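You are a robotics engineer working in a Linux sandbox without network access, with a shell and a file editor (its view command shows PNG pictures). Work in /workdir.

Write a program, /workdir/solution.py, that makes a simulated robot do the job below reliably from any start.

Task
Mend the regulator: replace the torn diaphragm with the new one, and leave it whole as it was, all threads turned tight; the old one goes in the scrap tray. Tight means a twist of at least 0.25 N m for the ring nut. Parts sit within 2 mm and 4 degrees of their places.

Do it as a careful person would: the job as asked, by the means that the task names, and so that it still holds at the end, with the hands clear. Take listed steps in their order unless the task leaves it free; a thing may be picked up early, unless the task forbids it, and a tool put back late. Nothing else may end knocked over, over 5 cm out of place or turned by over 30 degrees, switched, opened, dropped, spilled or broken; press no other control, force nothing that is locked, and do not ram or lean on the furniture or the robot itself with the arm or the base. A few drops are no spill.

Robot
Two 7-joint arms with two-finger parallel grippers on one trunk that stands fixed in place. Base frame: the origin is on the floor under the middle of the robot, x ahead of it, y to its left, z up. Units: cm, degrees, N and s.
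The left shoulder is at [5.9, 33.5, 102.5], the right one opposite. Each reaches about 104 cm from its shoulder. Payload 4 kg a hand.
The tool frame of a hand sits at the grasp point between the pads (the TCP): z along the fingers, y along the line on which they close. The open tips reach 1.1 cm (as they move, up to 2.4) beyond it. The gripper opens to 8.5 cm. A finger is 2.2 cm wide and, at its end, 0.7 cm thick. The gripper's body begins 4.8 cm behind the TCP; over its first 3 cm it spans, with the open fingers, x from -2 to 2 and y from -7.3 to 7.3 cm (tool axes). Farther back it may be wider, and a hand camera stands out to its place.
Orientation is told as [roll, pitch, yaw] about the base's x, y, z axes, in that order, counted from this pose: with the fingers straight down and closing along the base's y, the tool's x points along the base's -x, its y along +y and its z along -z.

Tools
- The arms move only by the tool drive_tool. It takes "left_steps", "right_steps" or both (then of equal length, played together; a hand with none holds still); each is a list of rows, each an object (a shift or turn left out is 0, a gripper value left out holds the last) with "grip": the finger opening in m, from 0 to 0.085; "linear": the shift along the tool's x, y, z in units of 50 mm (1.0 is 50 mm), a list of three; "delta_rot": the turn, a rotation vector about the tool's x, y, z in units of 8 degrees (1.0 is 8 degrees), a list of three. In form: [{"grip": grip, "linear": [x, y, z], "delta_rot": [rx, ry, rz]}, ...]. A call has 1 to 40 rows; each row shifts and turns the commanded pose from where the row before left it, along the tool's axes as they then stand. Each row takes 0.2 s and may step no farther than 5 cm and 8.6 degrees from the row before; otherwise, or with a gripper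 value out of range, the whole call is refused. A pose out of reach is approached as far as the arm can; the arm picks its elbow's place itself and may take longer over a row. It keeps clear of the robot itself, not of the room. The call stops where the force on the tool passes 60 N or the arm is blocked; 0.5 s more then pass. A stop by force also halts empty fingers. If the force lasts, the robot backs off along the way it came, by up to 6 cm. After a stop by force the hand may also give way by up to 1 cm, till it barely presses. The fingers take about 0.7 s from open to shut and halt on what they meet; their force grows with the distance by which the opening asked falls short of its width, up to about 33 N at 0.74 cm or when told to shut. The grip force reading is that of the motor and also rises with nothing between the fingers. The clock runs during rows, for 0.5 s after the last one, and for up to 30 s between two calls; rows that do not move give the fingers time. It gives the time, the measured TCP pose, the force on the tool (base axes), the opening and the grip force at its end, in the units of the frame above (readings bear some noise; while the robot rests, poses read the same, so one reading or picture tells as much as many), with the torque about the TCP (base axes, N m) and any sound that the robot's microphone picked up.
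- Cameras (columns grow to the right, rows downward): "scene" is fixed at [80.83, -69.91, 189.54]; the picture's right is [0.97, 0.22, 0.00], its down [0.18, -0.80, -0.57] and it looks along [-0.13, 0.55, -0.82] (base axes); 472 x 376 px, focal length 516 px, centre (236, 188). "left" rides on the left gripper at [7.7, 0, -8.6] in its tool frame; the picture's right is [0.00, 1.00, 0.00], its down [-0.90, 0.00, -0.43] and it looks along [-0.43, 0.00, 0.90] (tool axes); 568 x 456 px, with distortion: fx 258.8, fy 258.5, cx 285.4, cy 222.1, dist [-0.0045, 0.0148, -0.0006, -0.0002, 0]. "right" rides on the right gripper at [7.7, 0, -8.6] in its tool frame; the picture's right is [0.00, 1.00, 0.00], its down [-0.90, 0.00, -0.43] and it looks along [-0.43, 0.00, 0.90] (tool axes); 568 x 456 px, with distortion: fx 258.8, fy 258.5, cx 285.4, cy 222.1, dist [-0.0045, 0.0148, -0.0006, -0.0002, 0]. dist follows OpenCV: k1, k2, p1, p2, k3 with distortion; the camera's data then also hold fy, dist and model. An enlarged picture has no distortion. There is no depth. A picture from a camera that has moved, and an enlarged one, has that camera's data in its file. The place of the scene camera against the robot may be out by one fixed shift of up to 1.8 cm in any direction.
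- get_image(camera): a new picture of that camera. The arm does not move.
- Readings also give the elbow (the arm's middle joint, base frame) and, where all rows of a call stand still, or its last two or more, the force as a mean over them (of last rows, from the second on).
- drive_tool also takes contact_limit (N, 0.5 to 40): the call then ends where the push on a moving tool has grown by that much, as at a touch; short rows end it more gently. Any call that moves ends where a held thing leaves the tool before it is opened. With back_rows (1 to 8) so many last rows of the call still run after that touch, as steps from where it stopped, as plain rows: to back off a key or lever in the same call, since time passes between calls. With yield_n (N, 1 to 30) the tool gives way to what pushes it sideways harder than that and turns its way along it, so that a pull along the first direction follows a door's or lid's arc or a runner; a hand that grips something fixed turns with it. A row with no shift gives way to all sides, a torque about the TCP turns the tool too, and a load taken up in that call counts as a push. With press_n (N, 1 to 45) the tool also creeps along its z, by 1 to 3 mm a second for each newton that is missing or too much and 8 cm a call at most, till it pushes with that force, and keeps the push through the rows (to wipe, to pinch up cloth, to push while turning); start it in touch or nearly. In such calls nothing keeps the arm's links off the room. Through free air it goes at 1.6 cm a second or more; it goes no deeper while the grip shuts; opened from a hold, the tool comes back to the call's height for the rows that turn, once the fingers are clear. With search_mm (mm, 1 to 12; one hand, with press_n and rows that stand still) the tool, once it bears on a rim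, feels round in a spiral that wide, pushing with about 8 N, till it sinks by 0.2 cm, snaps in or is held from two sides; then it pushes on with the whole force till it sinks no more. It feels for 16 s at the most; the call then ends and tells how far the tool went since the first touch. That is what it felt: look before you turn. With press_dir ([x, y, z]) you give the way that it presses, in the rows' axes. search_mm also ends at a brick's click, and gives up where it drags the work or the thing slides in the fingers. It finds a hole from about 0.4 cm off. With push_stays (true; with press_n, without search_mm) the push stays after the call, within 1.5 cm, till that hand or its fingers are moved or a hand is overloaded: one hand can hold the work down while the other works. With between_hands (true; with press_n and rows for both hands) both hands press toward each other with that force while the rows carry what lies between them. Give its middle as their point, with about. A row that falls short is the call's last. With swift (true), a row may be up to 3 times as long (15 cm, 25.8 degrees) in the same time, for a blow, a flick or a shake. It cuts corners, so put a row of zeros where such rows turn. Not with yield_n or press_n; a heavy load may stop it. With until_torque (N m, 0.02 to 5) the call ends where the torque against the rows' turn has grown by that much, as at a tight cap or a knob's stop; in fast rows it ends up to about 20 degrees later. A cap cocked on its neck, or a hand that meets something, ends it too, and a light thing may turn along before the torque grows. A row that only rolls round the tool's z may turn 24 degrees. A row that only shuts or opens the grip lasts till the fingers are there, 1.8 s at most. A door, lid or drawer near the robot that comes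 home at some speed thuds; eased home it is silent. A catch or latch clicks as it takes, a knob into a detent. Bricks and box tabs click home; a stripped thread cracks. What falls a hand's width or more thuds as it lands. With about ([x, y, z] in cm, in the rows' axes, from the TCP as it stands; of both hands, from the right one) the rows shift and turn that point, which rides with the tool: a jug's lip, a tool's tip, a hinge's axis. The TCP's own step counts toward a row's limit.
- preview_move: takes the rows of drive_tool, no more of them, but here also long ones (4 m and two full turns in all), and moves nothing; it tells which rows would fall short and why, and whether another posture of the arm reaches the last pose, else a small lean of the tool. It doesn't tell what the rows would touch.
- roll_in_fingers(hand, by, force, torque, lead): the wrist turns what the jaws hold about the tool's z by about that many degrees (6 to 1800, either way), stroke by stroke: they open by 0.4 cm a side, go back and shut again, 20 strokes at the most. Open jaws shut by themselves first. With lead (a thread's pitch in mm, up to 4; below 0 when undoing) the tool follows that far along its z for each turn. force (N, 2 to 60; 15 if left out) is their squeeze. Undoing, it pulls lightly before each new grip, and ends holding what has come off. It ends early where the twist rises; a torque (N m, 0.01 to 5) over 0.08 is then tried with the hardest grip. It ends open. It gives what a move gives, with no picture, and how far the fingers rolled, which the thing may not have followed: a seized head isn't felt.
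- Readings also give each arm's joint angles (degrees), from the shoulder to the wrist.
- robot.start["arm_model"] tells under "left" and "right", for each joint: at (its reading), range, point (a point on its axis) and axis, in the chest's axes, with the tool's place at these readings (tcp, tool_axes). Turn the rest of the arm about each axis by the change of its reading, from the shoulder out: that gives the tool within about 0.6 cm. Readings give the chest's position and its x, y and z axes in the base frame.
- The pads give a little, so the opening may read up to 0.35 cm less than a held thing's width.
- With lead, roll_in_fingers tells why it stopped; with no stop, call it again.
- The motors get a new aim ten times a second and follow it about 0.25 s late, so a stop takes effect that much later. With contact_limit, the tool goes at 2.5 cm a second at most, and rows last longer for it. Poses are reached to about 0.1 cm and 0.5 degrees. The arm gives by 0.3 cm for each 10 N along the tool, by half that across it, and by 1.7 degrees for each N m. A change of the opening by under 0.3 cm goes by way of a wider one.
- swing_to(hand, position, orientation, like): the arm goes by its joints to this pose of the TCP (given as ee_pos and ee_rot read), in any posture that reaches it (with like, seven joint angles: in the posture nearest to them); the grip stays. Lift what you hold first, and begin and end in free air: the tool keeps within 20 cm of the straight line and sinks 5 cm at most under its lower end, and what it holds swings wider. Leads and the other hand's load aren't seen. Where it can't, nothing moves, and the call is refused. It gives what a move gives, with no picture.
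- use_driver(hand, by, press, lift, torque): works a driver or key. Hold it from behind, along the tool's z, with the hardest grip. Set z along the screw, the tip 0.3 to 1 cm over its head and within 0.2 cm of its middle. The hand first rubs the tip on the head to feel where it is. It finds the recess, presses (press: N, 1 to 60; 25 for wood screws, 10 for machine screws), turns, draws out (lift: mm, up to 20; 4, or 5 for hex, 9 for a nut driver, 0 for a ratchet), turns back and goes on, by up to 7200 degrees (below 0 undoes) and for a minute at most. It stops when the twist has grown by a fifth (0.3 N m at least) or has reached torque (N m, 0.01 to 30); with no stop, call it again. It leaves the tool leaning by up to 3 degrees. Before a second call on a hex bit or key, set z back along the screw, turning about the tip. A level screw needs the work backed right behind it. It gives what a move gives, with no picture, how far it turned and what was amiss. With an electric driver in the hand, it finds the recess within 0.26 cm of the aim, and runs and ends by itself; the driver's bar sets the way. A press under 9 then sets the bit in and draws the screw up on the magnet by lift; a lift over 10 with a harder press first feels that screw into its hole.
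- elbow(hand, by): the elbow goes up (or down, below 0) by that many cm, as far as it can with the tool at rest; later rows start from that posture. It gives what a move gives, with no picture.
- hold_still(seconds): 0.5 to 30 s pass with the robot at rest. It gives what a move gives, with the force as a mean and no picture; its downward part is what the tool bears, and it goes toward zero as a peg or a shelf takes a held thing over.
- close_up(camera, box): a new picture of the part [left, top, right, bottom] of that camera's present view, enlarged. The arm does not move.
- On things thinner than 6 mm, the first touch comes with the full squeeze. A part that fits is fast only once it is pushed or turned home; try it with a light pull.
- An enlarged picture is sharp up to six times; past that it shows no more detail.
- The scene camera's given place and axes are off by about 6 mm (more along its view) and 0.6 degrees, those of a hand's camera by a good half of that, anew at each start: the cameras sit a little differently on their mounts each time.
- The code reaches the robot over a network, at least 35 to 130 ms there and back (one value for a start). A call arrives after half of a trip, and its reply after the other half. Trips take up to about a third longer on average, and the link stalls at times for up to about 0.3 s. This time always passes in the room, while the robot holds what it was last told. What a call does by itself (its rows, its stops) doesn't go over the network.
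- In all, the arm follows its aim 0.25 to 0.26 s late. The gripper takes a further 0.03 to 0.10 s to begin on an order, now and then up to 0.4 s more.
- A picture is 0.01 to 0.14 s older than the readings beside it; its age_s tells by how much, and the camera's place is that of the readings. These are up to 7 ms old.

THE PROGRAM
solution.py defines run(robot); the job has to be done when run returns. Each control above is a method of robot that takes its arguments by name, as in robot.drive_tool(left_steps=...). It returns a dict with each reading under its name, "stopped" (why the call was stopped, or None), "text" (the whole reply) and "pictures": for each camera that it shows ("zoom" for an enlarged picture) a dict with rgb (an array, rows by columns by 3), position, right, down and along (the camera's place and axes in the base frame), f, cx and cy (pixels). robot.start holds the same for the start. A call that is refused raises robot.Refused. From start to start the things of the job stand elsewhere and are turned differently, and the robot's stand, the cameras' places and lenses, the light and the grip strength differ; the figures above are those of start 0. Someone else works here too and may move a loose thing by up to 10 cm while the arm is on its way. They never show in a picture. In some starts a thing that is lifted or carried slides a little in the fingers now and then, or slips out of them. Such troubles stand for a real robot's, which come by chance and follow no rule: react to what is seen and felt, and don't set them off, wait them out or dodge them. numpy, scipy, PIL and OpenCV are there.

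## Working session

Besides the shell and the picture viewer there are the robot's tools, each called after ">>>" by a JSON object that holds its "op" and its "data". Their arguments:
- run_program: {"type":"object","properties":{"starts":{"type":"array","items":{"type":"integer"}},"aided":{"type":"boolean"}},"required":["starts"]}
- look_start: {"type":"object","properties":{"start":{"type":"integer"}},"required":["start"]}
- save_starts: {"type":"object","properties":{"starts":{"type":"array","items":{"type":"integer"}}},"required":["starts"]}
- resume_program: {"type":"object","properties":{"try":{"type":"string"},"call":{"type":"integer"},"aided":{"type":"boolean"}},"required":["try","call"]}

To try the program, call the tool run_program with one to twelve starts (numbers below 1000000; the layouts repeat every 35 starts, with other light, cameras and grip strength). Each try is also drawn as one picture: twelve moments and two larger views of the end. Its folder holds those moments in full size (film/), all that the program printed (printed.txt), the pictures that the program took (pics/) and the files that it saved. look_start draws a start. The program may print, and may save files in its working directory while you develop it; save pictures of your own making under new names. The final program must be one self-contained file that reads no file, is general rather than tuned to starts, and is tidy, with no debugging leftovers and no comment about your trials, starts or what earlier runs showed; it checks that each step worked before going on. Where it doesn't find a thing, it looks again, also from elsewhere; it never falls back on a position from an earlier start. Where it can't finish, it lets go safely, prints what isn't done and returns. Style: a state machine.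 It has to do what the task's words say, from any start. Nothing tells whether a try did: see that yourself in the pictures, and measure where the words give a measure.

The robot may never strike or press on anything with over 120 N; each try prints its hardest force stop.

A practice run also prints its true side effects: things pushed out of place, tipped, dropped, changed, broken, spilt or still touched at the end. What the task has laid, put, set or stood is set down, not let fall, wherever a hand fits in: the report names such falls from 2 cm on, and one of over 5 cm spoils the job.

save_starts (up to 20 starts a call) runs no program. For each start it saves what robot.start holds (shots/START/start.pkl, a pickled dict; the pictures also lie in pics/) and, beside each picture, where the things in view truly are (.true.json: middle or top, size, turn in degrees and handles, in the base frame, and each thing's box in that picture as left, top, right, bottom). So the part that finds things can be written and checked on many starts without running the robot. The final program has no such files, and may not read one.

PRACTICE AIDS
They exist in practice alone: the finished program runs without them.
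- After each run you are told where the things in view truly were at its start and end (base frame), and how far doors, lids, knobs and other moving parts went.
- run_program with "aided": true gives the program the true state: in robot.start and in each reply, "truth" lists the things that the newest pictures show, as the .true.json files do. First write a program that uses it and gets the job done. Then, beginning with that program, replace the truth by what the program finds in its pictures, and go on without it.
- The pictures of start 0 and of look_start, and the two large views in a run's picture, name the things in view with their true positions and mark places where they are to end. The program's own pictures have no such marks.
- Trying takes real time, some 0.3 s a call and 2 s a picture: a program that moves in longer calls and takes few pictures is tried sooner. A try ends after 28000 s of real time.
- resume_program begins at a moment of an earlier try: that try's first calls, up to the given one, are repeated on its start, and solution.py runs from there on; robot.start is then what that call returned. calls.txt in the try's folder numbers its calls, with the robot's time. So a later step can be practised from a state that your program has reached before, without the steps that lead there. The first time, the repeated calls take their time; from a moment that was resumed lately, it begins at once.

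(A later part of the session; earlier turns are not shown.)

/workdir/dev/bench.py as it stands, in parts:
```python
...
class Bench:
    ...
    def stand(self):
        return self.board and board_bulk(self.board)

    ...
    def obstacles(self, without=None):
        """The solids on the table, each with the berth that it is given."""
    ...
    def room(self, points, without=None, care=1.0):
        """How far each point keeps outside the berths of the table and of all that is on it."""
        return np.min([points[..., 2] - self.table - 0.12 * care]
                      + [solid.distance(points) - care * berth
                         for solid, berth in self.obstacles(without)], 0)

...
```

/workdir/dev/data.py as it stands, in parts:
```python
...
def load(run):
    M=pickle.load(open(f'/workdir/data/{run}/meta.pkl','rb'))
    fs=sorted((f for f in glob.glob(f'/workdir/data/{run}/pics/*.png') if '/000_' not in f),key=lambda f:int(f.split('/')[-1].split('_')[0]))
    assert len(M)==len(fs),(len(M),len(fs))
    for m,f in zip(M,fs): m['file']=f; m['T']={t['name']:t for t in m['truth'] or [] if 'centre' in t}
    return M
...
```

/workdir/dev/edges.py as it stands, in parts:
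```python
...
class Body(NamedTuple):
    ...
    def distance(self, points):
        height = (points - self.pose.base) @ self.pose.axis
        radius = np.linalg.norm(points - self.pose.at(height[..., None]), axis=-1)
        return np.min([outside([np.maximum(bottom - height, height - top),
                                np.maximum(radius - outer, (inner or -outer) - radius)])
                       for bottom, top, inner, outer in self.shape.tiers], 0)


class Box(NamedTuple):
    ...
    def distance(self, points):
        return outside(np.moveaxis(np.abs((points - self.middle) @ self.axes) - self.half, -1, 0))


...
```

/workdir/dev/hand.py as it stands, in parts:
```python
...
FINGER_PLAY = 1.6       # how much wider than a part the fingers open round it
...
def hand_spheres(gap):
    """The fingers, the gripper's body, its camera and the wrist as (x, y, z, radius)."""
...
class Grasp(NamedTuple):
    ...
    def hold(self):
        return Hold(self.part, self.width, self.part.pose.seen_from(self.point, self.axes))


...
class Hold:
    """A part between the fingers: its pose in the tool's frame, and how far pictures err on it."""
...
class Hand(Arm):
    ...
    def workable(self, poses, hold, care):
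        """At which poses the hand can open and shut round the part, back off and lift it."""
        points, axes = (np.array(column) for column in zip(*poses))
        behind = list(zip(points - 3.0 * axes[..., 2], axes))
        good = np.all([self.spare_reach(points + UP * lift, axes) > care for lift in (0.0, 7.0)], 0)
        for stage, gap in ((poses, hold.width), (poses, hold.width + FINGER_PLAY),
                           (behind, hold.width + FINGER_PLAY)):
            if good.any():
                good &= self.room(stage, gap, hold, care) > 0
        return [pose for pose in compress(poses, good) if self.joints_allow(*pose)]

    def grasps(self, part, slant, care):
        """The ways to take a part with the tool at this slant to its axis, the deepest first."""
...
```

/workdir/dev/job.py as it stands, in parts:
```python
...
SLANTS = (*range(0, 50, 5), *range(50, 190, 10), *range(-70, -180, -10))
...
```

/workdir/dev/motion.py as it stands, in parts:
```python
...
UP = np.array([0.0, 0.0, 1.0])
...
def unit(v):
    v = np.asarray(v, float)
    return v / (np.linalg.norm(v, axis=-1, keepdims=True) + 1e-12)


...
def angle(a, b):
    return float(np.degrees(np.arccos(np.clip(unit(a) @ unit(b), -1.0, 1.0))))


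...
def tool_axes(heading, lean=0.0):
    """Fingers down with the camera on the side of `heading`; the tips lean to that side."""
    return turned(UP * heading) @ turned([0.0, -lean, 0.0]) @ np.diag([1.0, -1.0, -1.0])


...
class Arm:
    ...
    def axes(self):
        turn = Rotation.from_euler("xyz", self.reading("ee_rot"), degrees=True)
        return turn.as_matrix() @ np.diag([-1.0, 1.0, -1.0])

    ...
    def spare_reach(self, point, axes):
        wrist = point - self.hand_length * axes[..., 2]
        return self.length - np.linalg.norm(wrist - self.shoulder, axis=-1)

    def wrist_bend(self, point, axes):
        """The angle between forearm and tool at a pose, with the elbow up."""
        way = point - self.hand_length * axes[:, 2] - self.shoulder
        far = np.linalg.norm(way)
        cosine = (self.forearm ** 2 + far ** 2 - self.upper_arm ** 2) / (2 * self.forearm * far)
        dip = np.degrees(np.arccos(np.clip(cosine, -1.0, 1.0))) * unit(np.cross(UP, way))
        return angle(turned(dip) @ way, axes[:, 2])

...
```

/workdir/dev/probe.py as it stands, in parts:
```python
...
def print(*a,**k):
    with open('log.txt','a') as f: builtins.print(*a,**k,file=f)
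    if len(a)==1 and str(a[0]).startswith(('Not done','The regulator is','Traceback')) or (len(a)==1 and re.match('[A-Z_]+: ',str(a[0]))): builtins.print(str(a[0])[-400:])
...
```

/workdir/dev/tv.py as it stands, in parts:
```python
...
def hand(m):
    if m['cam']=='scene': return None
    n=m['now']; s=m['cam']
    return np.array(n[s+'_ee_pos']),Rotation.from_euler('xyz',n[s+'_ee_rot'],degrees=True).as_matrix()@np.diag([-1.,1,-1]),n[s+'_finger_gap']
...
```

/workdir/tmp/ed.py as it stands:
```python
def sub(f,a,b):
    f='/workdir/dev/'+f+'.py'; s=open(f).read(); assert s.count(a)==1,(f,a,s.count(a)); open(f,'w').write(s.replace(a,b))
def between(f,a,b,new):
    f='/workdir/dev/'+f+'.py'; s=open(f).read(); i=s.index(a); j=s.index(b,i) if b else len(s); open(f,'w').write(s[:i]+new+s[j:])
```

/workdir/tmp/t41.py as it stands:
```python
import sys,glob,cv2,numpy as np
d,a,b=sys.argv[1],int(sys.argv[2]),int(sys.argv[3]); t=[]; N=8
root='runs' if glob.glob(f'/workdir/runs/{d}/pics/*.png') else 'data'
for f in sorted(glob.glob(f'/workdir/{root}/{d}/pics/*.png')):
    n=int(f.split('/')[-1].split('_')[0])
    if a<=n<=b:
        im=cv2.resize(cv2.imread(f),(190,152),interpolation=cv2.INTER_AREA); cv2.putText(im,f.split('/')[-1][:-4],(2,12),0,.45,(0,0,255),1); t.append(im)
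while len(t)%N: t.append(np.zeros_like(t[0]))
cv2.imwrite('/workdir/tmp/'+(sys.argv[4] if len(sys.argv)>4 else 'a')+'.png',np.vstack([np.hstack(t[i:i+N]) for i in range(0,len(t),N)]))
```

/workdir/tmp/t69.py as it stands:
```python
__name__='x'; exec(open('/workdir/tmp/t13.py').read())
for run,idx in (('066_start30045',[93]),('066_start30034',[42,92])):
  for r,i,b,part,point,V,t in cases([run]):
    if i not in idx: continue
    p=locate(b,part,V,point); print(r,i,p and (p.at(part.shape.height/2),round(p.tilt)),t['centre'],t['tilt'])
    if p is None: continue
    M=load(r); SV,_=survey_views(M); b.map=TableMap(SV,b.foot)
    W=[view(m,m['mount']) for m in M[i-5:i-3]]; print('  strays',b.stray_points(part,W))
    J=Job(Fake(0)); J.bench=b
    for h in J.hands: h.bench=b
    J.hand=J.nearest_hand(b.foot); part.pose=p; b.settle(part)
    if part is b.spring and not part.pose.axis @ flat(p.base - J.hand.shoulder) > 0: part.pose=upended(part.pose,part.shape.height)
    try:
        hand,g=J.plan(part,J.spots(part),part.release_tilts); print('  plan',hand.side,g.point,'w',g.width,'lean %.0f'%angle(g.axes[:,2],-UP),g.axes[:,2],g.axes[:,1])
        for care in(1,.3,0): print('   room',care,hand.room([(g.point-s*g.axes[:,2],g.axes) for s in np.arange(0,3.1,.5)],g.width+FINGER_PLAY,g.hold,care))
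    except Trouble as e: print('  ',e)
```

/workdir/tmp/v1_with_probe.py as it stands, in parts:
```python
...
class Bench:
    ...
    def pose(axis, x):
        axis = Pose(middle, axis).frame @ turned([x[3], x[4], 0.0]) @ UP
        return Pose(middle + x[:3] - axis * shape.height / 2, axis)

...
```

```bash
cd /workdir && export OMP_NUM_THREADS=1 && sed -i "s/    W=\[view/    part.last_seen=b.foot; W=[view/" tmp/t69.py && python3 tmp/t69.py; python3 tmp/t41.py 066_start30034 195 232 e1;  awk '$1>=168 && $1<=280' runs/066_start30034/trace.txt | grep -E "stop|hold spring" | sed 's/bonn.*//'
```

```text
066_start30045 93 (array([51.68, 65.64, 75.57]), 99) [51.7, 65.6, 75.8] 100
  strays [array([50.43, 64.62, 74.55])]
  plan left [49.25 66.9  77.44] w 4.2 lean 29 [ 0.49  0.05 -0.87] [-0.62 -0.69 -0.38]
   room 1 [-1.73 -1.49 -1.24 -1.   -0.75 -0.51 -0.27]
   room 0.3 [0.02 0.26 0.51 0.75 1.   1.24 1.48]
   room 0 [0.11 0.55 0.99 1.42 1.75 1.99 2.23]
171 290.9 LAY_ASIDE spring | tcp [69.71  7.48 78.84] gap 3.54 F [ 0.  -0.7  0.2] hold None stop | spri [70.5, 8.9, 75.0] t90 
192 324.4 LAY_ASIDE spring | tcp [69.72  7.5  78.83] gap 3.58 F [0.8 1.2 1.4] hold None stop | spri [70.5, 8.9, 75.0] t90 
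213 357.3 LAY_ASIDE spring | tcp [69.69  7.51 78.82] gap 3.53 F [0.4 0.7 1.3] hold None stop | spri [70.5, 8.9, 75.0] t90 
234 390.2 LAY_ASIDE spring | tcp [69.79  7.47 78.84] gap 3.55 F [-0.6  0.4  1.7] hold None stop | spri [70.5, 8.9, 75.0] t90 
255 421.6 LAY_ASIDE spring | tcp [69.82  7.42 78.83] gap 3.5 F [ 0.  -0.8  1.3] hold None stop | spri [70.5, 8.9, 75.0] t90 
279 458.1 LAY_ASIDE spring | tcp [69.87  8.4  81.72] gap 1.91 F [ 0.3  0.  -0.4] hold spring  | spri [70.2, 9.0, 79.7] t90 
280 461.9 LAY_ASIDE spring | tcp [54.37  1.17 78.88] gap 1.91 F [-0.7  0.7 -0.4] hold spring  | spri [54.2, 1.8, 76.8] t90 Traceback (most recent call last):
  File "/workdir/tmp/t69.py", line 3, in <module>
    for r,i,b,part,point,V,t in cases([run]):
                                ~~~~~^^^^^^^
  File "<string>", line 17, in cases
  File "<string>", line 11, in view
TypeError: 'Hand' object is not callable
```

View /workdir/runs/066_start30034/film/04_287s.png

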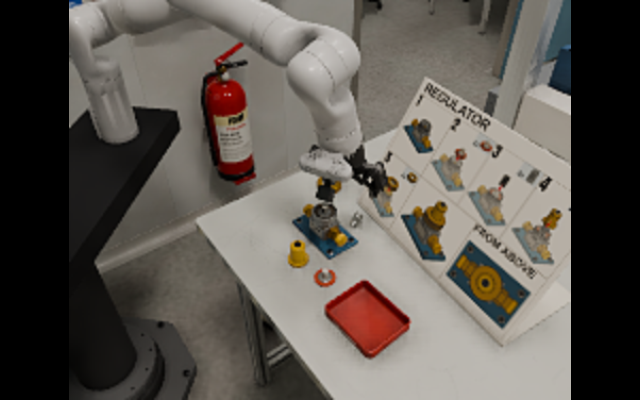

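```bash
cd /workdir && export OMP_NUM_THREADS=1 && sed -i "s/hand,g=J.plan/hd,g=J.plan/; s/'  plan',hand.side/'  plan',hd.side/; s/care,hand.room/care,hd.room/" tmp/t69.py && cat >> tmp/t69.py <<'E'
    if i==42:
        A=pickle.load(open(f'/workdir/data/{r}/aims.pkl','rb'))
        for a in A:
            if 288<a[0]<290: print(a[0],a[3],a[-1])
        ax=None
        for sl in SLANTS:
            for gg in J.hand.grasps(part,sl,1.0):
                if angle(gg.axes[:,2],unit(np.array([.89,1.77,-4.08])))<4:
                    S=hand_spheres(3.55); P=np.array([69.75,7.48,78.83])+S[:,:3]@gg.axes.T
                    R=[(solid.distance(P)-S[:,3]) for solid,_ in b.obstacles(part)]
                    print(sl,gg.point,gg.axes[:,1],gg.width,[(k,round(x.min(),2),S[x.argmin()]) for k,x in enumerate(R) if x.min()<1.5])
E
python3 tmp/t69.py; grep -n "NECK\b.*=\|PORTS =" -A2 dev/shapes.py; sed -n 119,135p dev/camera.py
```

```text
066_start30045 93 (array([51.68, 65.64, 75.57]), 99) [51.7, 65.6, 75.8] 100
  strays [array([50.43, 64.62, 74.55])]
  plan left [49.25 66.9  77.44] w 4.2 lean 29 [ 0.49  0.05 -0.87] [-0.62 -0.69 -0.38]
   room 1 [-1.73 -1.49 -1.24 -1.   -0.75 -0.51 -0.27]
   room 0.3 [0.02 0.26 0.51 0.75 1.   1.24 1.48]
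   room 0 [0.11 0.55 0.99 1.42 1.75 1.99 2.23]
066_start30034 42 (array([70.34,  8.95, 74.96]), 90) [70.5, 8.9, 75.0] 90
  strays [array([70.47,  8.31, 74.56]), array([47.47, -5.26, 74.56]), array([45.45,  4.88, 74.56])]
  plan left [69.98  8.02 77.15] w 1.95 lean 20 [ 0.13  0.32 -0.94] [-0.96  0.29 -0.03]
   room 1 [-0.45 -0.14 -0.3  -0.46 -0.47 -0.28  0.03]
   room 0.3 [ 0.1  -0.07 -0.23 -0.39 -0.4  -0.21  0.1 ]
   room 0 [ 0.13 -0.04 -0.2  -0.36 -0.37 -0.18  0.13]
289.2 [69.51  7.09 79.96] [ 25.   70.4 -22.1  36.7  40.7  81.9  64.2]
066_start30034 92 (array([87.3 , 31.81, 74.96]), 90) [87.3, 31.6, 75.0] 90
  strays [array([86.54, 31.56, 74.56]), array([48.46, 13.75, 74.56])]
   there is no way to move the spring
20:NECK = Shape(tiers=((-1.5, 0.88, 2.24, 2.42),), rings=())
21:PORTS = Shape(tiers=((-6.1, 6.1, 0.0, 1.25),), rings=())
22-BOLT = Shape(tiers=((0.5, 1.0, 0.0, 0.6),), rings=())
23-WHOLE_TOP = NUT.with_part(BONNET, 0.5)
def hand_blocks(gap):
    """The hand as its camera sees it: convex blocks in the tool's axes."""
    tip, half = tip_reach(gap), gap / 2
    finger = [block((-1.15, 1.15), (half - 0.05, half + 0.85), (tip - 3.9, tip + 0.05)),
              block((-1.0, 1.0), (half + 0.3, half + 1.75), (tip - 3.9, tip - 0.5)),
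              np.vstack([block((-1.6, 1.6), (half + 0.1, half + 2.3), (tip - 3.6,)),
                         block((-2.0, 2.0), (1.0, 7.3), (-6.0, -8.0))])]
    return finger + [corners * [1, -1, 1] for corners in finger] + [
        block((-3.2, 3.2), (-4.0, 4.0), (-6.2, -8.0))]


class Camera:
    """The camera on a hand. Its place follows from the tool's, with a mount that is measured."""

    def __init__(self, link, arm):
        self.link, self.arm = link, arm
        self.lens = View(link.now["pictures"][arm.side])
```

```bash
cd /workdir && export OMP_NUM_THREADS=1 && cat > tmp/e.py <<'E'
from ed import *
sub('hand',"""        behind = list(zip(points - 3.0 * axes[..., 2], axes))
""","")
sub('hand',"""        for stage, gap in ((poses, hold.width), (poses, hold.width + FINGER_PLAY),
                           (behind, hold.width + FINGER_PLAY)):
            if good.any():
                good &= self.room(stage, gap, hold, care) > 0
""","""        for back, play in ((0.0, 0.0), *product((0.0, 3.0, 2.0, 1.0), [FINGER_PLAY])):
            if good.any():
                stage = zip(points - back * axes[..., 2], axes)
                good &= self.room(stage, hold.width + play, hold, care) > 0
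""")
E
cd tmp && python3 e.py && cd .. && cat >> tmp/t69.py <<'E'
    if i==92:
        h=J.hands[0]; print('axis',part.pose.axis,'stand dist',b.stand.distance(part.middle),'in board coords',(part.middle-b.board.middle)@b.board.axes,b.board.half,h.hand_length,h.length)
        for care in(1,.3,0): print(care,[(s,[(g.width,round(angle(g.axes[:,2],-UP))) for g in G]) for s in SLANTS if (G:=h.grasps(part,s,care))])
        for lean in range(0,60,10):
            ax=tool_axes(0,lean); p=part.middle-2*ax[:,2]; print(lean,h.spare_reach(p,ax),h.wrist_bend(p,ax),h.room([(p,ax)],3.5,Hold(part,2,None),0))
E
python3 tmp/t69.py
```

```text
066_start30045 93 (array([51.68, 65.64, 75.57]), 99) [51.7, 65.6, 75.8] 100
  strays [array([50.43, 64.62, 74.55])]
  plan left [49.25 66.9  77.44] w 4.2 lean 29 [ 0.49  0.05 -0.87] [-0.62 -0.69 -0.38]
   room 1 [-1.73 -1.49 -1.24 -1.   -0.75 -0.51 -0.27]
   room 0.3 [0.02 0.26 0.51 0.75 1.   1.24 1.48]
   room 0 [0.11 0.55 0.99 1.42 1.75 1.99 2.23]
066_start30034 42 (array([70.34,  8.95, 74.96]), 90) [70.5, 8.9, 75.0] 90
  strays [array([70.47,  8.31, 74.56]), array([47.47, -5.26, 74.56]), array([45.45,  4.88, 74.56])]
  plan left [70.14  8.49 76.66] w 1.95 lean 10 [ 0.08  0.16 -0.98] [-0.96  0.29 -0.03]
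   room 1 [-0.98 -0.66 -0.34 -0.03  0.29  0.56  0.71]
   room 0.3 [0.15 0.65 0.76 0.67 0.6  0.63 0.78]
   room 0 [0.19 0.68 0.79 0.7  0.63 0.66 0.81]
289.2 [69.51  7.09 79.96] [ 25.   70.4 -22.1  36.7  40.7  81.9  64.2]
066_start30034 92 (array([87.3 , 31.81, 74.96]), 90) [87.3, 31.6, 75.0] 90
  strays [array([86.54, 31.56, 74.56]), array([48.46, 13.75, 74.56])]
   there is no way to move the springTraceback (most recent call last):
  File "/workdir/tmp/t69.py", line 29, in <module>
    h=J.hands[0]; print('axis',part.pose.axis,'stand dist',b.stand.distance(part.middle),'in board coords',(part.middle-b.board.middle)@b.board.axes,b.board.half,h.hand_length,h.length)
                               ^^^^^^^^^^^^^^
AttributeError: 'NoneType' object has no attribute 'axis'
```

```bash
cd /workdir && ls && ls dev tmp | head -150 && cat build.sh && wc -l dev/*.py solution.py && cmp solution.py tmp/final_b.py && echo same_as_B; ls runs | tail -5
```

```text
build.sh
data
dev
keep.sh
mont.py
pics
runs
shots
solution.py
start0
tmp
dev:
aided1.py
aided2.py
bench.py
camera.py
data.py
drag.py
droptest.py
e1.py
e2.py
edges.py
find.py
hand.py
instest.py
job.py
lib0.py
motion.py
off.py
probe.py
release.py
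shapes.py
slip.py
stages.py
stray.py
trace.py
tumble.py
tv.py
twist.py

tmp:
a.png
b.png
boards0.pkl
boards1.pkl
c1.png
c2.png
dev_046
dev_final_a
dev_final_b
e.py
e1.png
e2.png
e3.png
ed.py
fallback1.py
final_a.py
final_b.py
g.txt
g0.txt
g1.txt
h.txt
h0.txt
h1.txt
mkplan.py
mounts.pkl
mounts2.pkl
o1
o2
o_new.txt
o_old.txt
plan.py
posesB0.pkl
posesB1.pkl
pts0.pkl
pts1.pkl
rim.pkl
s.txt
s0.txt
s1.txt
t1.py
t10.py
t11.py
t12.py
t13.out
t13.py
t13b.out
t14.py
t15.py
t16.py
t2.py
t20.py
t21.py
t22.py
t23.py
t24.py
t25.py
t26.py
t27.py
t28.py
t29.py
t3.py
t30.py
t31.py
t32.py
t33.py
t34.py
t35.py
t36.py
t37.py
t4.py
t40.py
t41.py
t42.py
t43.py
t44.py
t44_after.txt
t44_before.txt
t45.py
t46.py
t47.py
t48.py
t49.py
t5.py
t50.py
t51.py
t52.py
t6.py
t60.py
t61.py
t62.py
t63.py
t64.py
t65.py
t66.py
t67.py
t68.py
t69.py
t7.py
t8.py
t9.py
v1_with_probe.py
#!/bin/bash
# usage: build.sh [extra dev files...]
cd /workdir; cat dev/{motion,camera,edges,shapes,find,bench,stray,hand,job}.py "$@" > solution.py; python3 -m py_compile solution.py && wc -l solution.py; rm -rf __pycache__
   184 dev/aided1.py
   197 dev/aided2.py
   257 dev/bench.py
   160 dev/camera.py
     8 dev/data.py
    17 dev/drag.py
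    17 dev/droptest.py
    21 dev/e1.py
    38 dev/e2.py
   242 dev/edges.py
   264 dev/find.py
   363 dev/hand.py
    30 dev/instest.py
   506 dev/job.py
    56 dev/lib0.py
   285 dev/motion.py
    30 dev/off.py
    89 dev/probe.py
    37 dev/release.py
    23 dev/shapes.py
    26 dev/slip.py
    13 dev/stages.py
   176 dev/stray.py
    16 dev/trace.py
    64 dev/tumble.py
    66 dev/tv.py
    15 dev/twist.py
  2261 solution.py
  5461 total
same_as_B
066_start30012
066_start30023
066_start30034
066_start30045
066_start30056
```

```bash
cd /workdir && for f in motion camera edges shapes find bench stray hand job; do diff -u tmp/dev_final_b/$f.py dev/$f.py; done
```

```text
--- tmp/dev_final_b/find.py	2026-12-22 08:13:16.552258670 +0000
+++ dev/find.py	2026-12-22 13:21:33.423720504 +0000
@@ -5,7 +5,8 @@
 TABLE_HEIGHTS = (56.0, 94.0)  # the range that is searched
 WORK_RADIUS = 125.0
 TRAY_HALF, TRAY_HEIGHT, TRAY_FLOOR = (5.95, 4.95), 2.5, 0.4
-BOARD_LENGTH, BOARD_HEIGHT = 42.0, 27.0
+BOARD_LENGTH, BOARD_DEPTH, BOARD_HEIGHT, BOARD_LEAN = 42.0, 19.5, 27.0, 30.0
+BOARD_MARGINS = 3.0, 1.5  # left and right of the leaflet's coloured print
 
 
 def placed(points, origin, yaw):
@@ -163,55 +164,63 @@
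         normal, apart = np.cross(ray1, ray2), two.position - one.position
         sine = np.linalg.norm(normal, axis=1) + 1e-9
         depth = np.sum(np.cross(apart, ray2) * normal, 1) / sine ** 2
-        good = (sine > 0.12) & (np.abs(normal @ apart) / sine < 0.25) & (depth > 10) & (depth < 80)
+        good = (sine > 0.24) & (np.abs(normal @ apart) / sine < 0.25) & (depth > 10) & (depth < 80)
         points.append((one.position + depth[:, None] * ray1)[good])
     points = np.vstack(points)
     return points[(points[:, 2] > table + 1.5) & (points[:, 2] < table + 40.0)]
 
 
-def board_ends(views, foot, along, slope, first, last):
+def board_ends(views, regulator, foot, axes, first, last):
     """How far the leaflet may reach either way from a point at its foot, to judge by its print."""
     steps = np.arange(min(first, last - BOARD_LENGTH), max(last, first + BOARD_LENGTH), 0.5)
-    cells = foot + steps[:, None, None] * along + np.arange(2.0, 12.0, 0.5)[:, None] * slope
+    cells = foot + block(steps, np.arange(2.0, 12.0, 0.5), [0.0]) @ axes.T
     votes = 0
     for view in views:
-        pixels = view.project(cells)
-        coloured = view.lookup(view.colours["brass"] | view.colours["blue"], pixels)
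-        votes += view.shows(pixels) * np.where(coloured, 1, -1)
+        pixels = view.project(cells).reshape(len(steps), -1, 2)
+        coloured = view.colours["brass"] | view.colours["blue"]
+        coloured &= ~view.cover(standing_box(regulator, 0.0, 6.0, 6.0, 10.0).hulls())
+        votes += view.shows(pixels) * np.where(view.lookup(coloured, pixels), 1, -1)
     printed, blank = steps[np.sum(votes > 0, 1) >= 3], steps[np.sum(votes < 0, 1) >= 12]
-    first, last = printed.min(initial=first), printed.max(initial=last)
-    unseen = max(BOARD_LENGTH - (last - first), 1.5)
-    margins = [min(unseen, 6.0) if np.sum(np.abs(blank - beyond) < 4.0) > 13 else unseen
-               for beyond in (first - 4.5, last + 4.5)]
-    return np.array([first - margins[0], last + margins[1]])
+    first = np.min(printed - BOARD_MARGINS[0], initial=first)
+    last = np.max(printed + BOARD_MARGINS[1], initial=last)
+    reaches = np.array([[first, first + BOARD_LENGTH], [last - BOARD_LENGTH, last]])
+    sure = [np.sum(np.abs(blank - beyond) < 4.0) > 13 for beyond in (first - 2.0, last + 3.0)]
+    reaches = reaches[sure] if any(sure) else reaches
+    return np.array([reaches.min(initial=first), reaches.max(initial=last)])
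 
 
 def find_board(views, regulator):
-    """A box round the leaflet that stands by the work, or None."""
-    table = regulator[2]
-    points = raised_points(views, table)
-    points = points[np.linalg.norm((points - regulator)[:, :2], axis=1) > 9.0]
-    if len(points) < 12:
-        return None
-    trios = points[np.random.default_rng(0).integers(len(points), size=(1500, 3))]
-    normals = unit(np.cross(trios[:, 1] - trios[:, 0], trios[:, 2] - trios[:, 0]))
-    near = np.abs(np.einsum("tpk,tk->tp", points - trios[:, :1], normals)) < 0.6
-    near &= ((np.abs(normals[:, 2]) < 0.7) & (np.linalg.norm(normals, axis=1) > 0.5))[:, None]
-    face = points[near[near.sum(1).argmax()]]
+    """The face of the leaflet that leans back on its stand by the work, as a flat box; or None."""
+    points = raised_points(views, regulator[2]) - regulator
+    points = points[np.linalg.norm(points[:, :2], axis=1) > 9.0]
+    normals = unit(np.array([towards(turn) + UP * np.tan(np.radians(BOARD_LEAN))
+                             for turn in np.arange(0.0, 360.0, 0.5)]))
+    offsets = np.arange(-80.0, 80.0, 0.1)
+    votes = [np.histogram(points @ normal, offsets - 0.05)[0] for normal in normals]
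+    votes = gaussian_filter1d(np.array(votes, float), 4.5)
+    turn, step = np.unravel_index(votes.argmax(), votes.shape)
+    normal, along = normals[turn], unit(np.cross(UP, normals[turn]))
+    face = points[np.abs(points @ normal - offsets[step]) < 0.8]
     if len(face) < 12:
         return None
-    middle = face.mean(0)
-    normal = np.linalg.svd(face - middle, full_matrices=False)[2][2]
-    normal *= np.sign(normal @ (regulator - middle))
-    along = unit(np.cross(UP, normal))
-    slope = np.cross(normal, along)
-    foot = middle + slope * (table - middle[2]) / slope[2]
-    ends = board_ends(views, foot, along, slope, *np.percentile((face - foot) @ along, [2, 98]))
-    top = max(np.percentile(face[:, 2], 98) + 3.0 - table, BOARD_HEIGHT)
-    heights = np.array([-1.0, top]) / slope[2]
-    return Box(foot + ends.mean() * along + heights.mean() * slope - 6.0 * normal,
-               np.column_stack([along, slope, normal]),
-               np.array([np.ptp(ends) / 2, np.ptp(heights) / 2, 6.0]))
+    axes = np.column_stack([along, np.cross(normal, along), normal])
+    foot = regulator + flat(normal) * offsets[step] / span(normal) ** 2
+    ends = board_ends(views, regulator, foot, axes, *np.percentile(face @ along, [2, 98]))
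+    half = np.array([np.ptp(ends), BOARD_HEIGHT / axes[2, 1], 0.0]) / 2
+    return Box(foot + axes @ [ends.mean(), half[1], 0.0], axes, half)
+
+
+def board_bulk(face):
+    """A box round the leaflet, with some play, and round the props behind it."""
+    return Box(face.middle - 6.0 * face.axes[:, 2], face.axes, face.half + [0.8, 0.6, 6.0])
+
+
+def board_sheets(face):
+    """The leaflet and the flat base of its stand."""
+    back = -unit(flat(face.axes[:, 2]))
+    under = face.middle - face.half[1] * face.axes[:, 1] + back * BOARD_DEPTH / 2
+    return [Box(face.middle, face.axes, face.half + 0.3),
+            standing_box(under, bearing(back), BOARD_DEPTH / 2 + 0.3, face.half[0] + 0.3, 0.3)]
 
 
 class TableMap:
--- tmp/dev_final_b/bench.py	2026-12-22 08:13:16.540728080 +0000
+++ dev/bench.py	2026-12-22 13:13:40.503791975 +0000
@@ -71,6 +71,10 @@
     def table(self):
         return self.foot[2]
 
+    @property
+    def stand(self):
+        return self.board and board_bulk(self.board)
+
     def fitted_pose(self, part):
         return Pose(self.foot + UP * part.fitted_height)
 
@@ -104,12 +108,13 @@
     def keeps_off(self, part, body, distance):
         """Whether the part, filling this body, is so far from all other things."""
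         skin = np.vstack(body.hulls())
+        skin[:, 2] = skin[:, 2].clip(self.table + 0.3)
         return all(solid.distance(skin).min() > distance for solid, _ in self.obstacles(part))
 
     def settle(self, part):
         """On the open table a part rests at one of a few tilts; correct a pose near to that."""
         for tilt in (0.0, *part.lying_tilts):
-            if abs(part.pose.tilt - tilt) < 20.0:
+            if np.radians(abs(part.pose.tilt - tilt)) * part.shape.radius < 0.26:
                 axis = turned(tilt * unit(np.cross(UP, part.pose.axis))) @ UP
                 body = Body(part.shape, Pose(part.middle - axis * part.shape.height / 2, axis))
                 sink = body.lowest - self.table
@@ -152,7 +157,7 @@
 
     def obstacles(self, without=None):
         """The solids on the table, each with the berth that it is given."""
-        solids = [(self.board, 2.5)] if self.board else []
+        solids = [(self.stand, 2.5)] if self.board else []
         if self.yaw is None:
             return solids
         solids += [*zip(self.housing(), (0.1, 0.5, 0.5)), (self.plate(1.0), 0.2)]
@@ -190,7 +195,9 @@
                 and point[2] > self.table + SEAT_HEIGHT):
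             solids = solids[2:]
         mask = view.hidden | view.cover([hull for solid in solids for hull in solid.hulls(0.15)])
-        return mask | view.cover_box(self.board) if self.board else mask
+        for sheet in board_sheets(self.board) if self.board else ():
+            mask |= view.cover_box(sheet)
+        return mask
 
     def exposure(self):
         """For each degree round the regulator: how readily a part would roll off the table."""
@@ -198,7 +205,7 @@
         rays = self.foot + np.arange(8.0, 46.0)[:, None] * ways[:, None]
         covered = self.map.at(self.map.bare_radius, rays) == 0
         walled = np.zeros(rays.shape[:2], bool)
-        for wall in filter(None, (self.board, self.tray)):
+        for wall in filter(None, (self.stand, self.tray)):
             walled |= (wall.distance(rays + UP) < 1.5) & covered
         off = ~self.map.holds(rays) & ~np.logical_or.accumulate(walled, 1)
         return gaussian_filter1d(0.3 * ~walled.any(1) + off.mean(1), 25.0, mode="wrap")
@@ -226,7 +233,7 @@
         points = [self.foot + radius * towards(self.yaw + turn)
                   for radius, step in ((18.0, 90), (36.0, 45)) for turn in range(0, 360, step)]
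         return [self.foot] + [point for point in points if self.map.holds(point)
-                              and not (self.board and self.board.distance(point) < 2.0)]
+                              and not (self.board and self.stand.distance(point) < 2.0)]
 
     def stray_points(self, part, views):
         """Where the part's colour shows and is not accounted for, the likeliest place first."""
--- tmp/dev_final_b/hand.py	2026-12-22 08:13:16.552234781 +0000
+++ dev/hand.py	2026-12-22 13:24:08.748457731 +0000
@@ -88,12 +88,11 @@
     def workable(self, poses, hold, care):
         """At which poses the hand can open and shut round the part, back off and lift it."""
         points, axes = (np.array(column) for column in zip(*poses))
-        behind = list(zip(points - 3.0 * axes[..., 2], axes))
         good = np.all([self.spare_reach(points + UP * lift, axes) > care for lift in (0.0, 7.0)], 0)
-        for stage, gap in ((poses, hold.width), (poses, hold.width + FINGER_PLAY),
-                           (behind, hold.width + FINGER_PLAY)):
+        for back, play in ((0.0, 0.0), *product((0.0, 3.0, 2.0, 1.0), [FINGER_PLAY])):
             if good.any():
-                good &= self.room(stage, gap, hold, care) > 0
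+                stage = zip(points - back * axes[..., 2], axes)
+                good &= self.room(stage, hold.width + play, hold, care) > 0
         return [pose for pose in compress(poses, good) if self.joints_allow(*pose)]
 
     def grasps(self, part, slant, care):
@@ -312,7 +311,7 @@
         part = self.hold.part
         self.travel(self.hold.tool_point(goal + UP * HOVER, axes), axes)
         self.lower(goal[2], 1.2)
-        if self.height_over(goal[2]) > 1.5:
+        if not self.is_down(goal[2], 1.5):
             self.bench.map.block(goal, part.shape.radius + 2.0)
             raise Trouble(f"something is in the way of the {part.name}")
         pose = self.held_pose()
```

```bash
cd /workdir && nproc && cat tmp/t60.py && cat tmp/t69.py && cat keep.sh && cat tmp/t40.py && cat tmp/t41.py
```

```text
2
# locate on all saved cases; keep the poses
__name__='x'; exec(open('/workdir/tmp/t13.py').read())
import pickle
out={}
for n,(r,i,b,part,point,V,t) in enumerate(cases([d for d in sorted(os.listdir('/workdir/data')) if os.path.exists(f'/workdir/data/{d}/meta.pkl')][int(sys.argv[1])::2])):
    p=locate(b,part,V,point)
    out[r,i]=p and (p.base,p.axis)
    pickle.dump(out,open('/workdir/tmp/%s%s.pkl'%(sys.argv[2],sys.argv[1]),'wb'))
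__name__='x'; exec(open('/workdir/tmp/t13.py').read())
for run,idx in (('066_start30045',[93]),('066_start30034',[42,92])):
  for r,i,b,part,point,V,t in cases([run]):
    if i not in idx: continue
    p=locate(b,part,V,point); print(r,i,p and (p.at(part.shape.height/2),round(p.tilt)),t['centre'],t['tilt'])
    if p is None: continue
    M=load(r); SV,_=survey_views(M); b.map=TableMap(SV,b.foot)
    part.last_seen=b.foot; W=[view(m,m['mount']) for m in M[i-5:i-3]]; print('  strays',b.stray_points(part,W))
    J=Job(Fake(0)); J.bench=b
    for h in J.hands: h.bench=b
    J.hand=J.nearest_hand(b.foot); part.pose=p; b.settle(part)
    if part is b.spring and not part.pose.axis @ flat(p.base - J.hand.shoulder) > 0: part.pose=upended(part.pose,part.shape.height)
    try:
        hd,g=J.plan(part,J.spots(part),part.release_tilts); print('  plan',hd.side,g.point,'w',g.width,'lean %.0f'%angle(g.axes[:,2],-UP),g.axes[:,2],g.axes[:,1])
        for care in(1,.3,0): print('   room',care,hd.room([(g.point-s*g.axes[:,2],g.axes) for s in np.arange(0,3.1,.5)],g.width+FINGER_PLAY,g.hold,care))
    except Trouble as e: print('  ',e)
    if i==42:
        A=pickle.load(open(f'/workdir/data/{r}/aims.pkl','rb'))
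        for a in A:
            if 288<a[0]<290: print(a[0],a[3],a[-1])
        ax=None
        for sl in SLANTS:
            for gg in J.hand.grasps(part,sl,1.0):
                if angle(gg.axes[:,2],unit(np.array([.89,1.77,-4.08])))<4:
                    S=hand_spheres(3.55); P=np.array([69.75,7.48,78.83])+S[:,:3]@gg.axes.T
                    R=[(solid.distance(P)-S[:,3]) for solid,_ in b.obstacles(part)]
                    print(sl,gg.point,gg.axes[:,1],gg.width,[(k,round(x.min(),2),S[x.argmin()]) for k,x in enumerate(R) if x.min()<1.5])
    if i==92:
        h=J.hands[0]; print('axis',part.pose.axis,'stand dist',b.stand.distance(part.middle),'in board coords',(part.middle-b.board.middle)@b.board.axes,b.board.half,h.hand_length,h.length)
        for care in(1,.3,0): print(care,[(s,[(g.width,round(angle(g.axes[:,2],-UP))) for g in G]) for s in SLANTS if (G:=h.grasps(part,s,care))])
        for lean in range(0,60,10):
            ax=tool_axes(0,lean); p=part.middle-2*ax[:,2]; print(lean,h.spare_reach(p,ax),h.wrist_bend(p,ax),h.room([(p,ax)],3.5,Hold(part,2,None),0))
#!/bin/bash
# keep.sh 025 : copy runs to data (pics + meta only)
cd /workdir; for d in runs/$1_*; do n=$(basename $d); mkdir -p data/$n; cp -r $d/pics $d/meta.pkl $d/printed.txt $d/log.txt $d/calls.txt $d/aims.pkl data/$n/ 2>/dev/null; done; du -sh data | cut -f1; df -h /workdir | tail -1
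import sys,glob,cv2,numpy as np,json
rows=[]
for d in sys.argv[1:]:
    fs=sorted(glob.glob(f'/workdir/runs/{d}/pics/*_zoom.png'))
    ims=[cv2.imread(f) for f in fs]
    def orange(im):
        h,s,v=cv2.split(cv2.cvtColor(im,cv2.COLOR_BGR2HSV)); return ((h>=5)&(h<=13)&(s>110)&(v>60)).mean()
    # last picture with much orange = spring seated on the new diaphragm
    k=max(i for i,im in enumerate(ims[:-4]) if orange(im)>0.01)
    pick=[k-2,k-1,k,k+1,k+4,len(ims)-2,len(ims)-1]
    t=[]
    for i in pick:
        im=cv2.resize(ims[i],(212,170),interpolation=cv2.INTER_AREA); cv2.putText(im,d[4:]+' '+fs[i].split('/')[-1][:3],(2,12),0,.42,(0,0,255),1); t.append(im)
    rows.append(np.hstack(t))
cv2.imwrite('/workdir/tmp/a.png',np.vstack(rows))
import sys,glob,cv2,numpy as np
d,a,b=sys.argv[1],int(sys.argv[2]),int(sys.argv[3]); t=[]; N=8
root='runs' if glob.glob(f'/workdir/runs/{d}/pics/*.png') else 'data'
for f in sorted(glob.glob(f'/workdir/{root}/{d}/pics/*.png')):
    n=int(f.split('/')[-1].split('_')[0])
    if a<=n<=b:
        im=cv2.resize(cv2.imread(f),(190,152),interpolation=cv2.INTER_AREA); cv2.putText(im,f.split('/')[-1][:-4],(2,12),0,.45,(0,0,255),1); t.append(im)
while len(t)%N: t.append(np.zeros_like(t[0]))
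cv2.imwrite('/workdir/tmp/'+(sys.argv[4] if len(sys.argv)>4 else 'a')+'.png',np.vstack([np.hstack(t[i:i+N]) for i in range(0,len(t),N)]))
```

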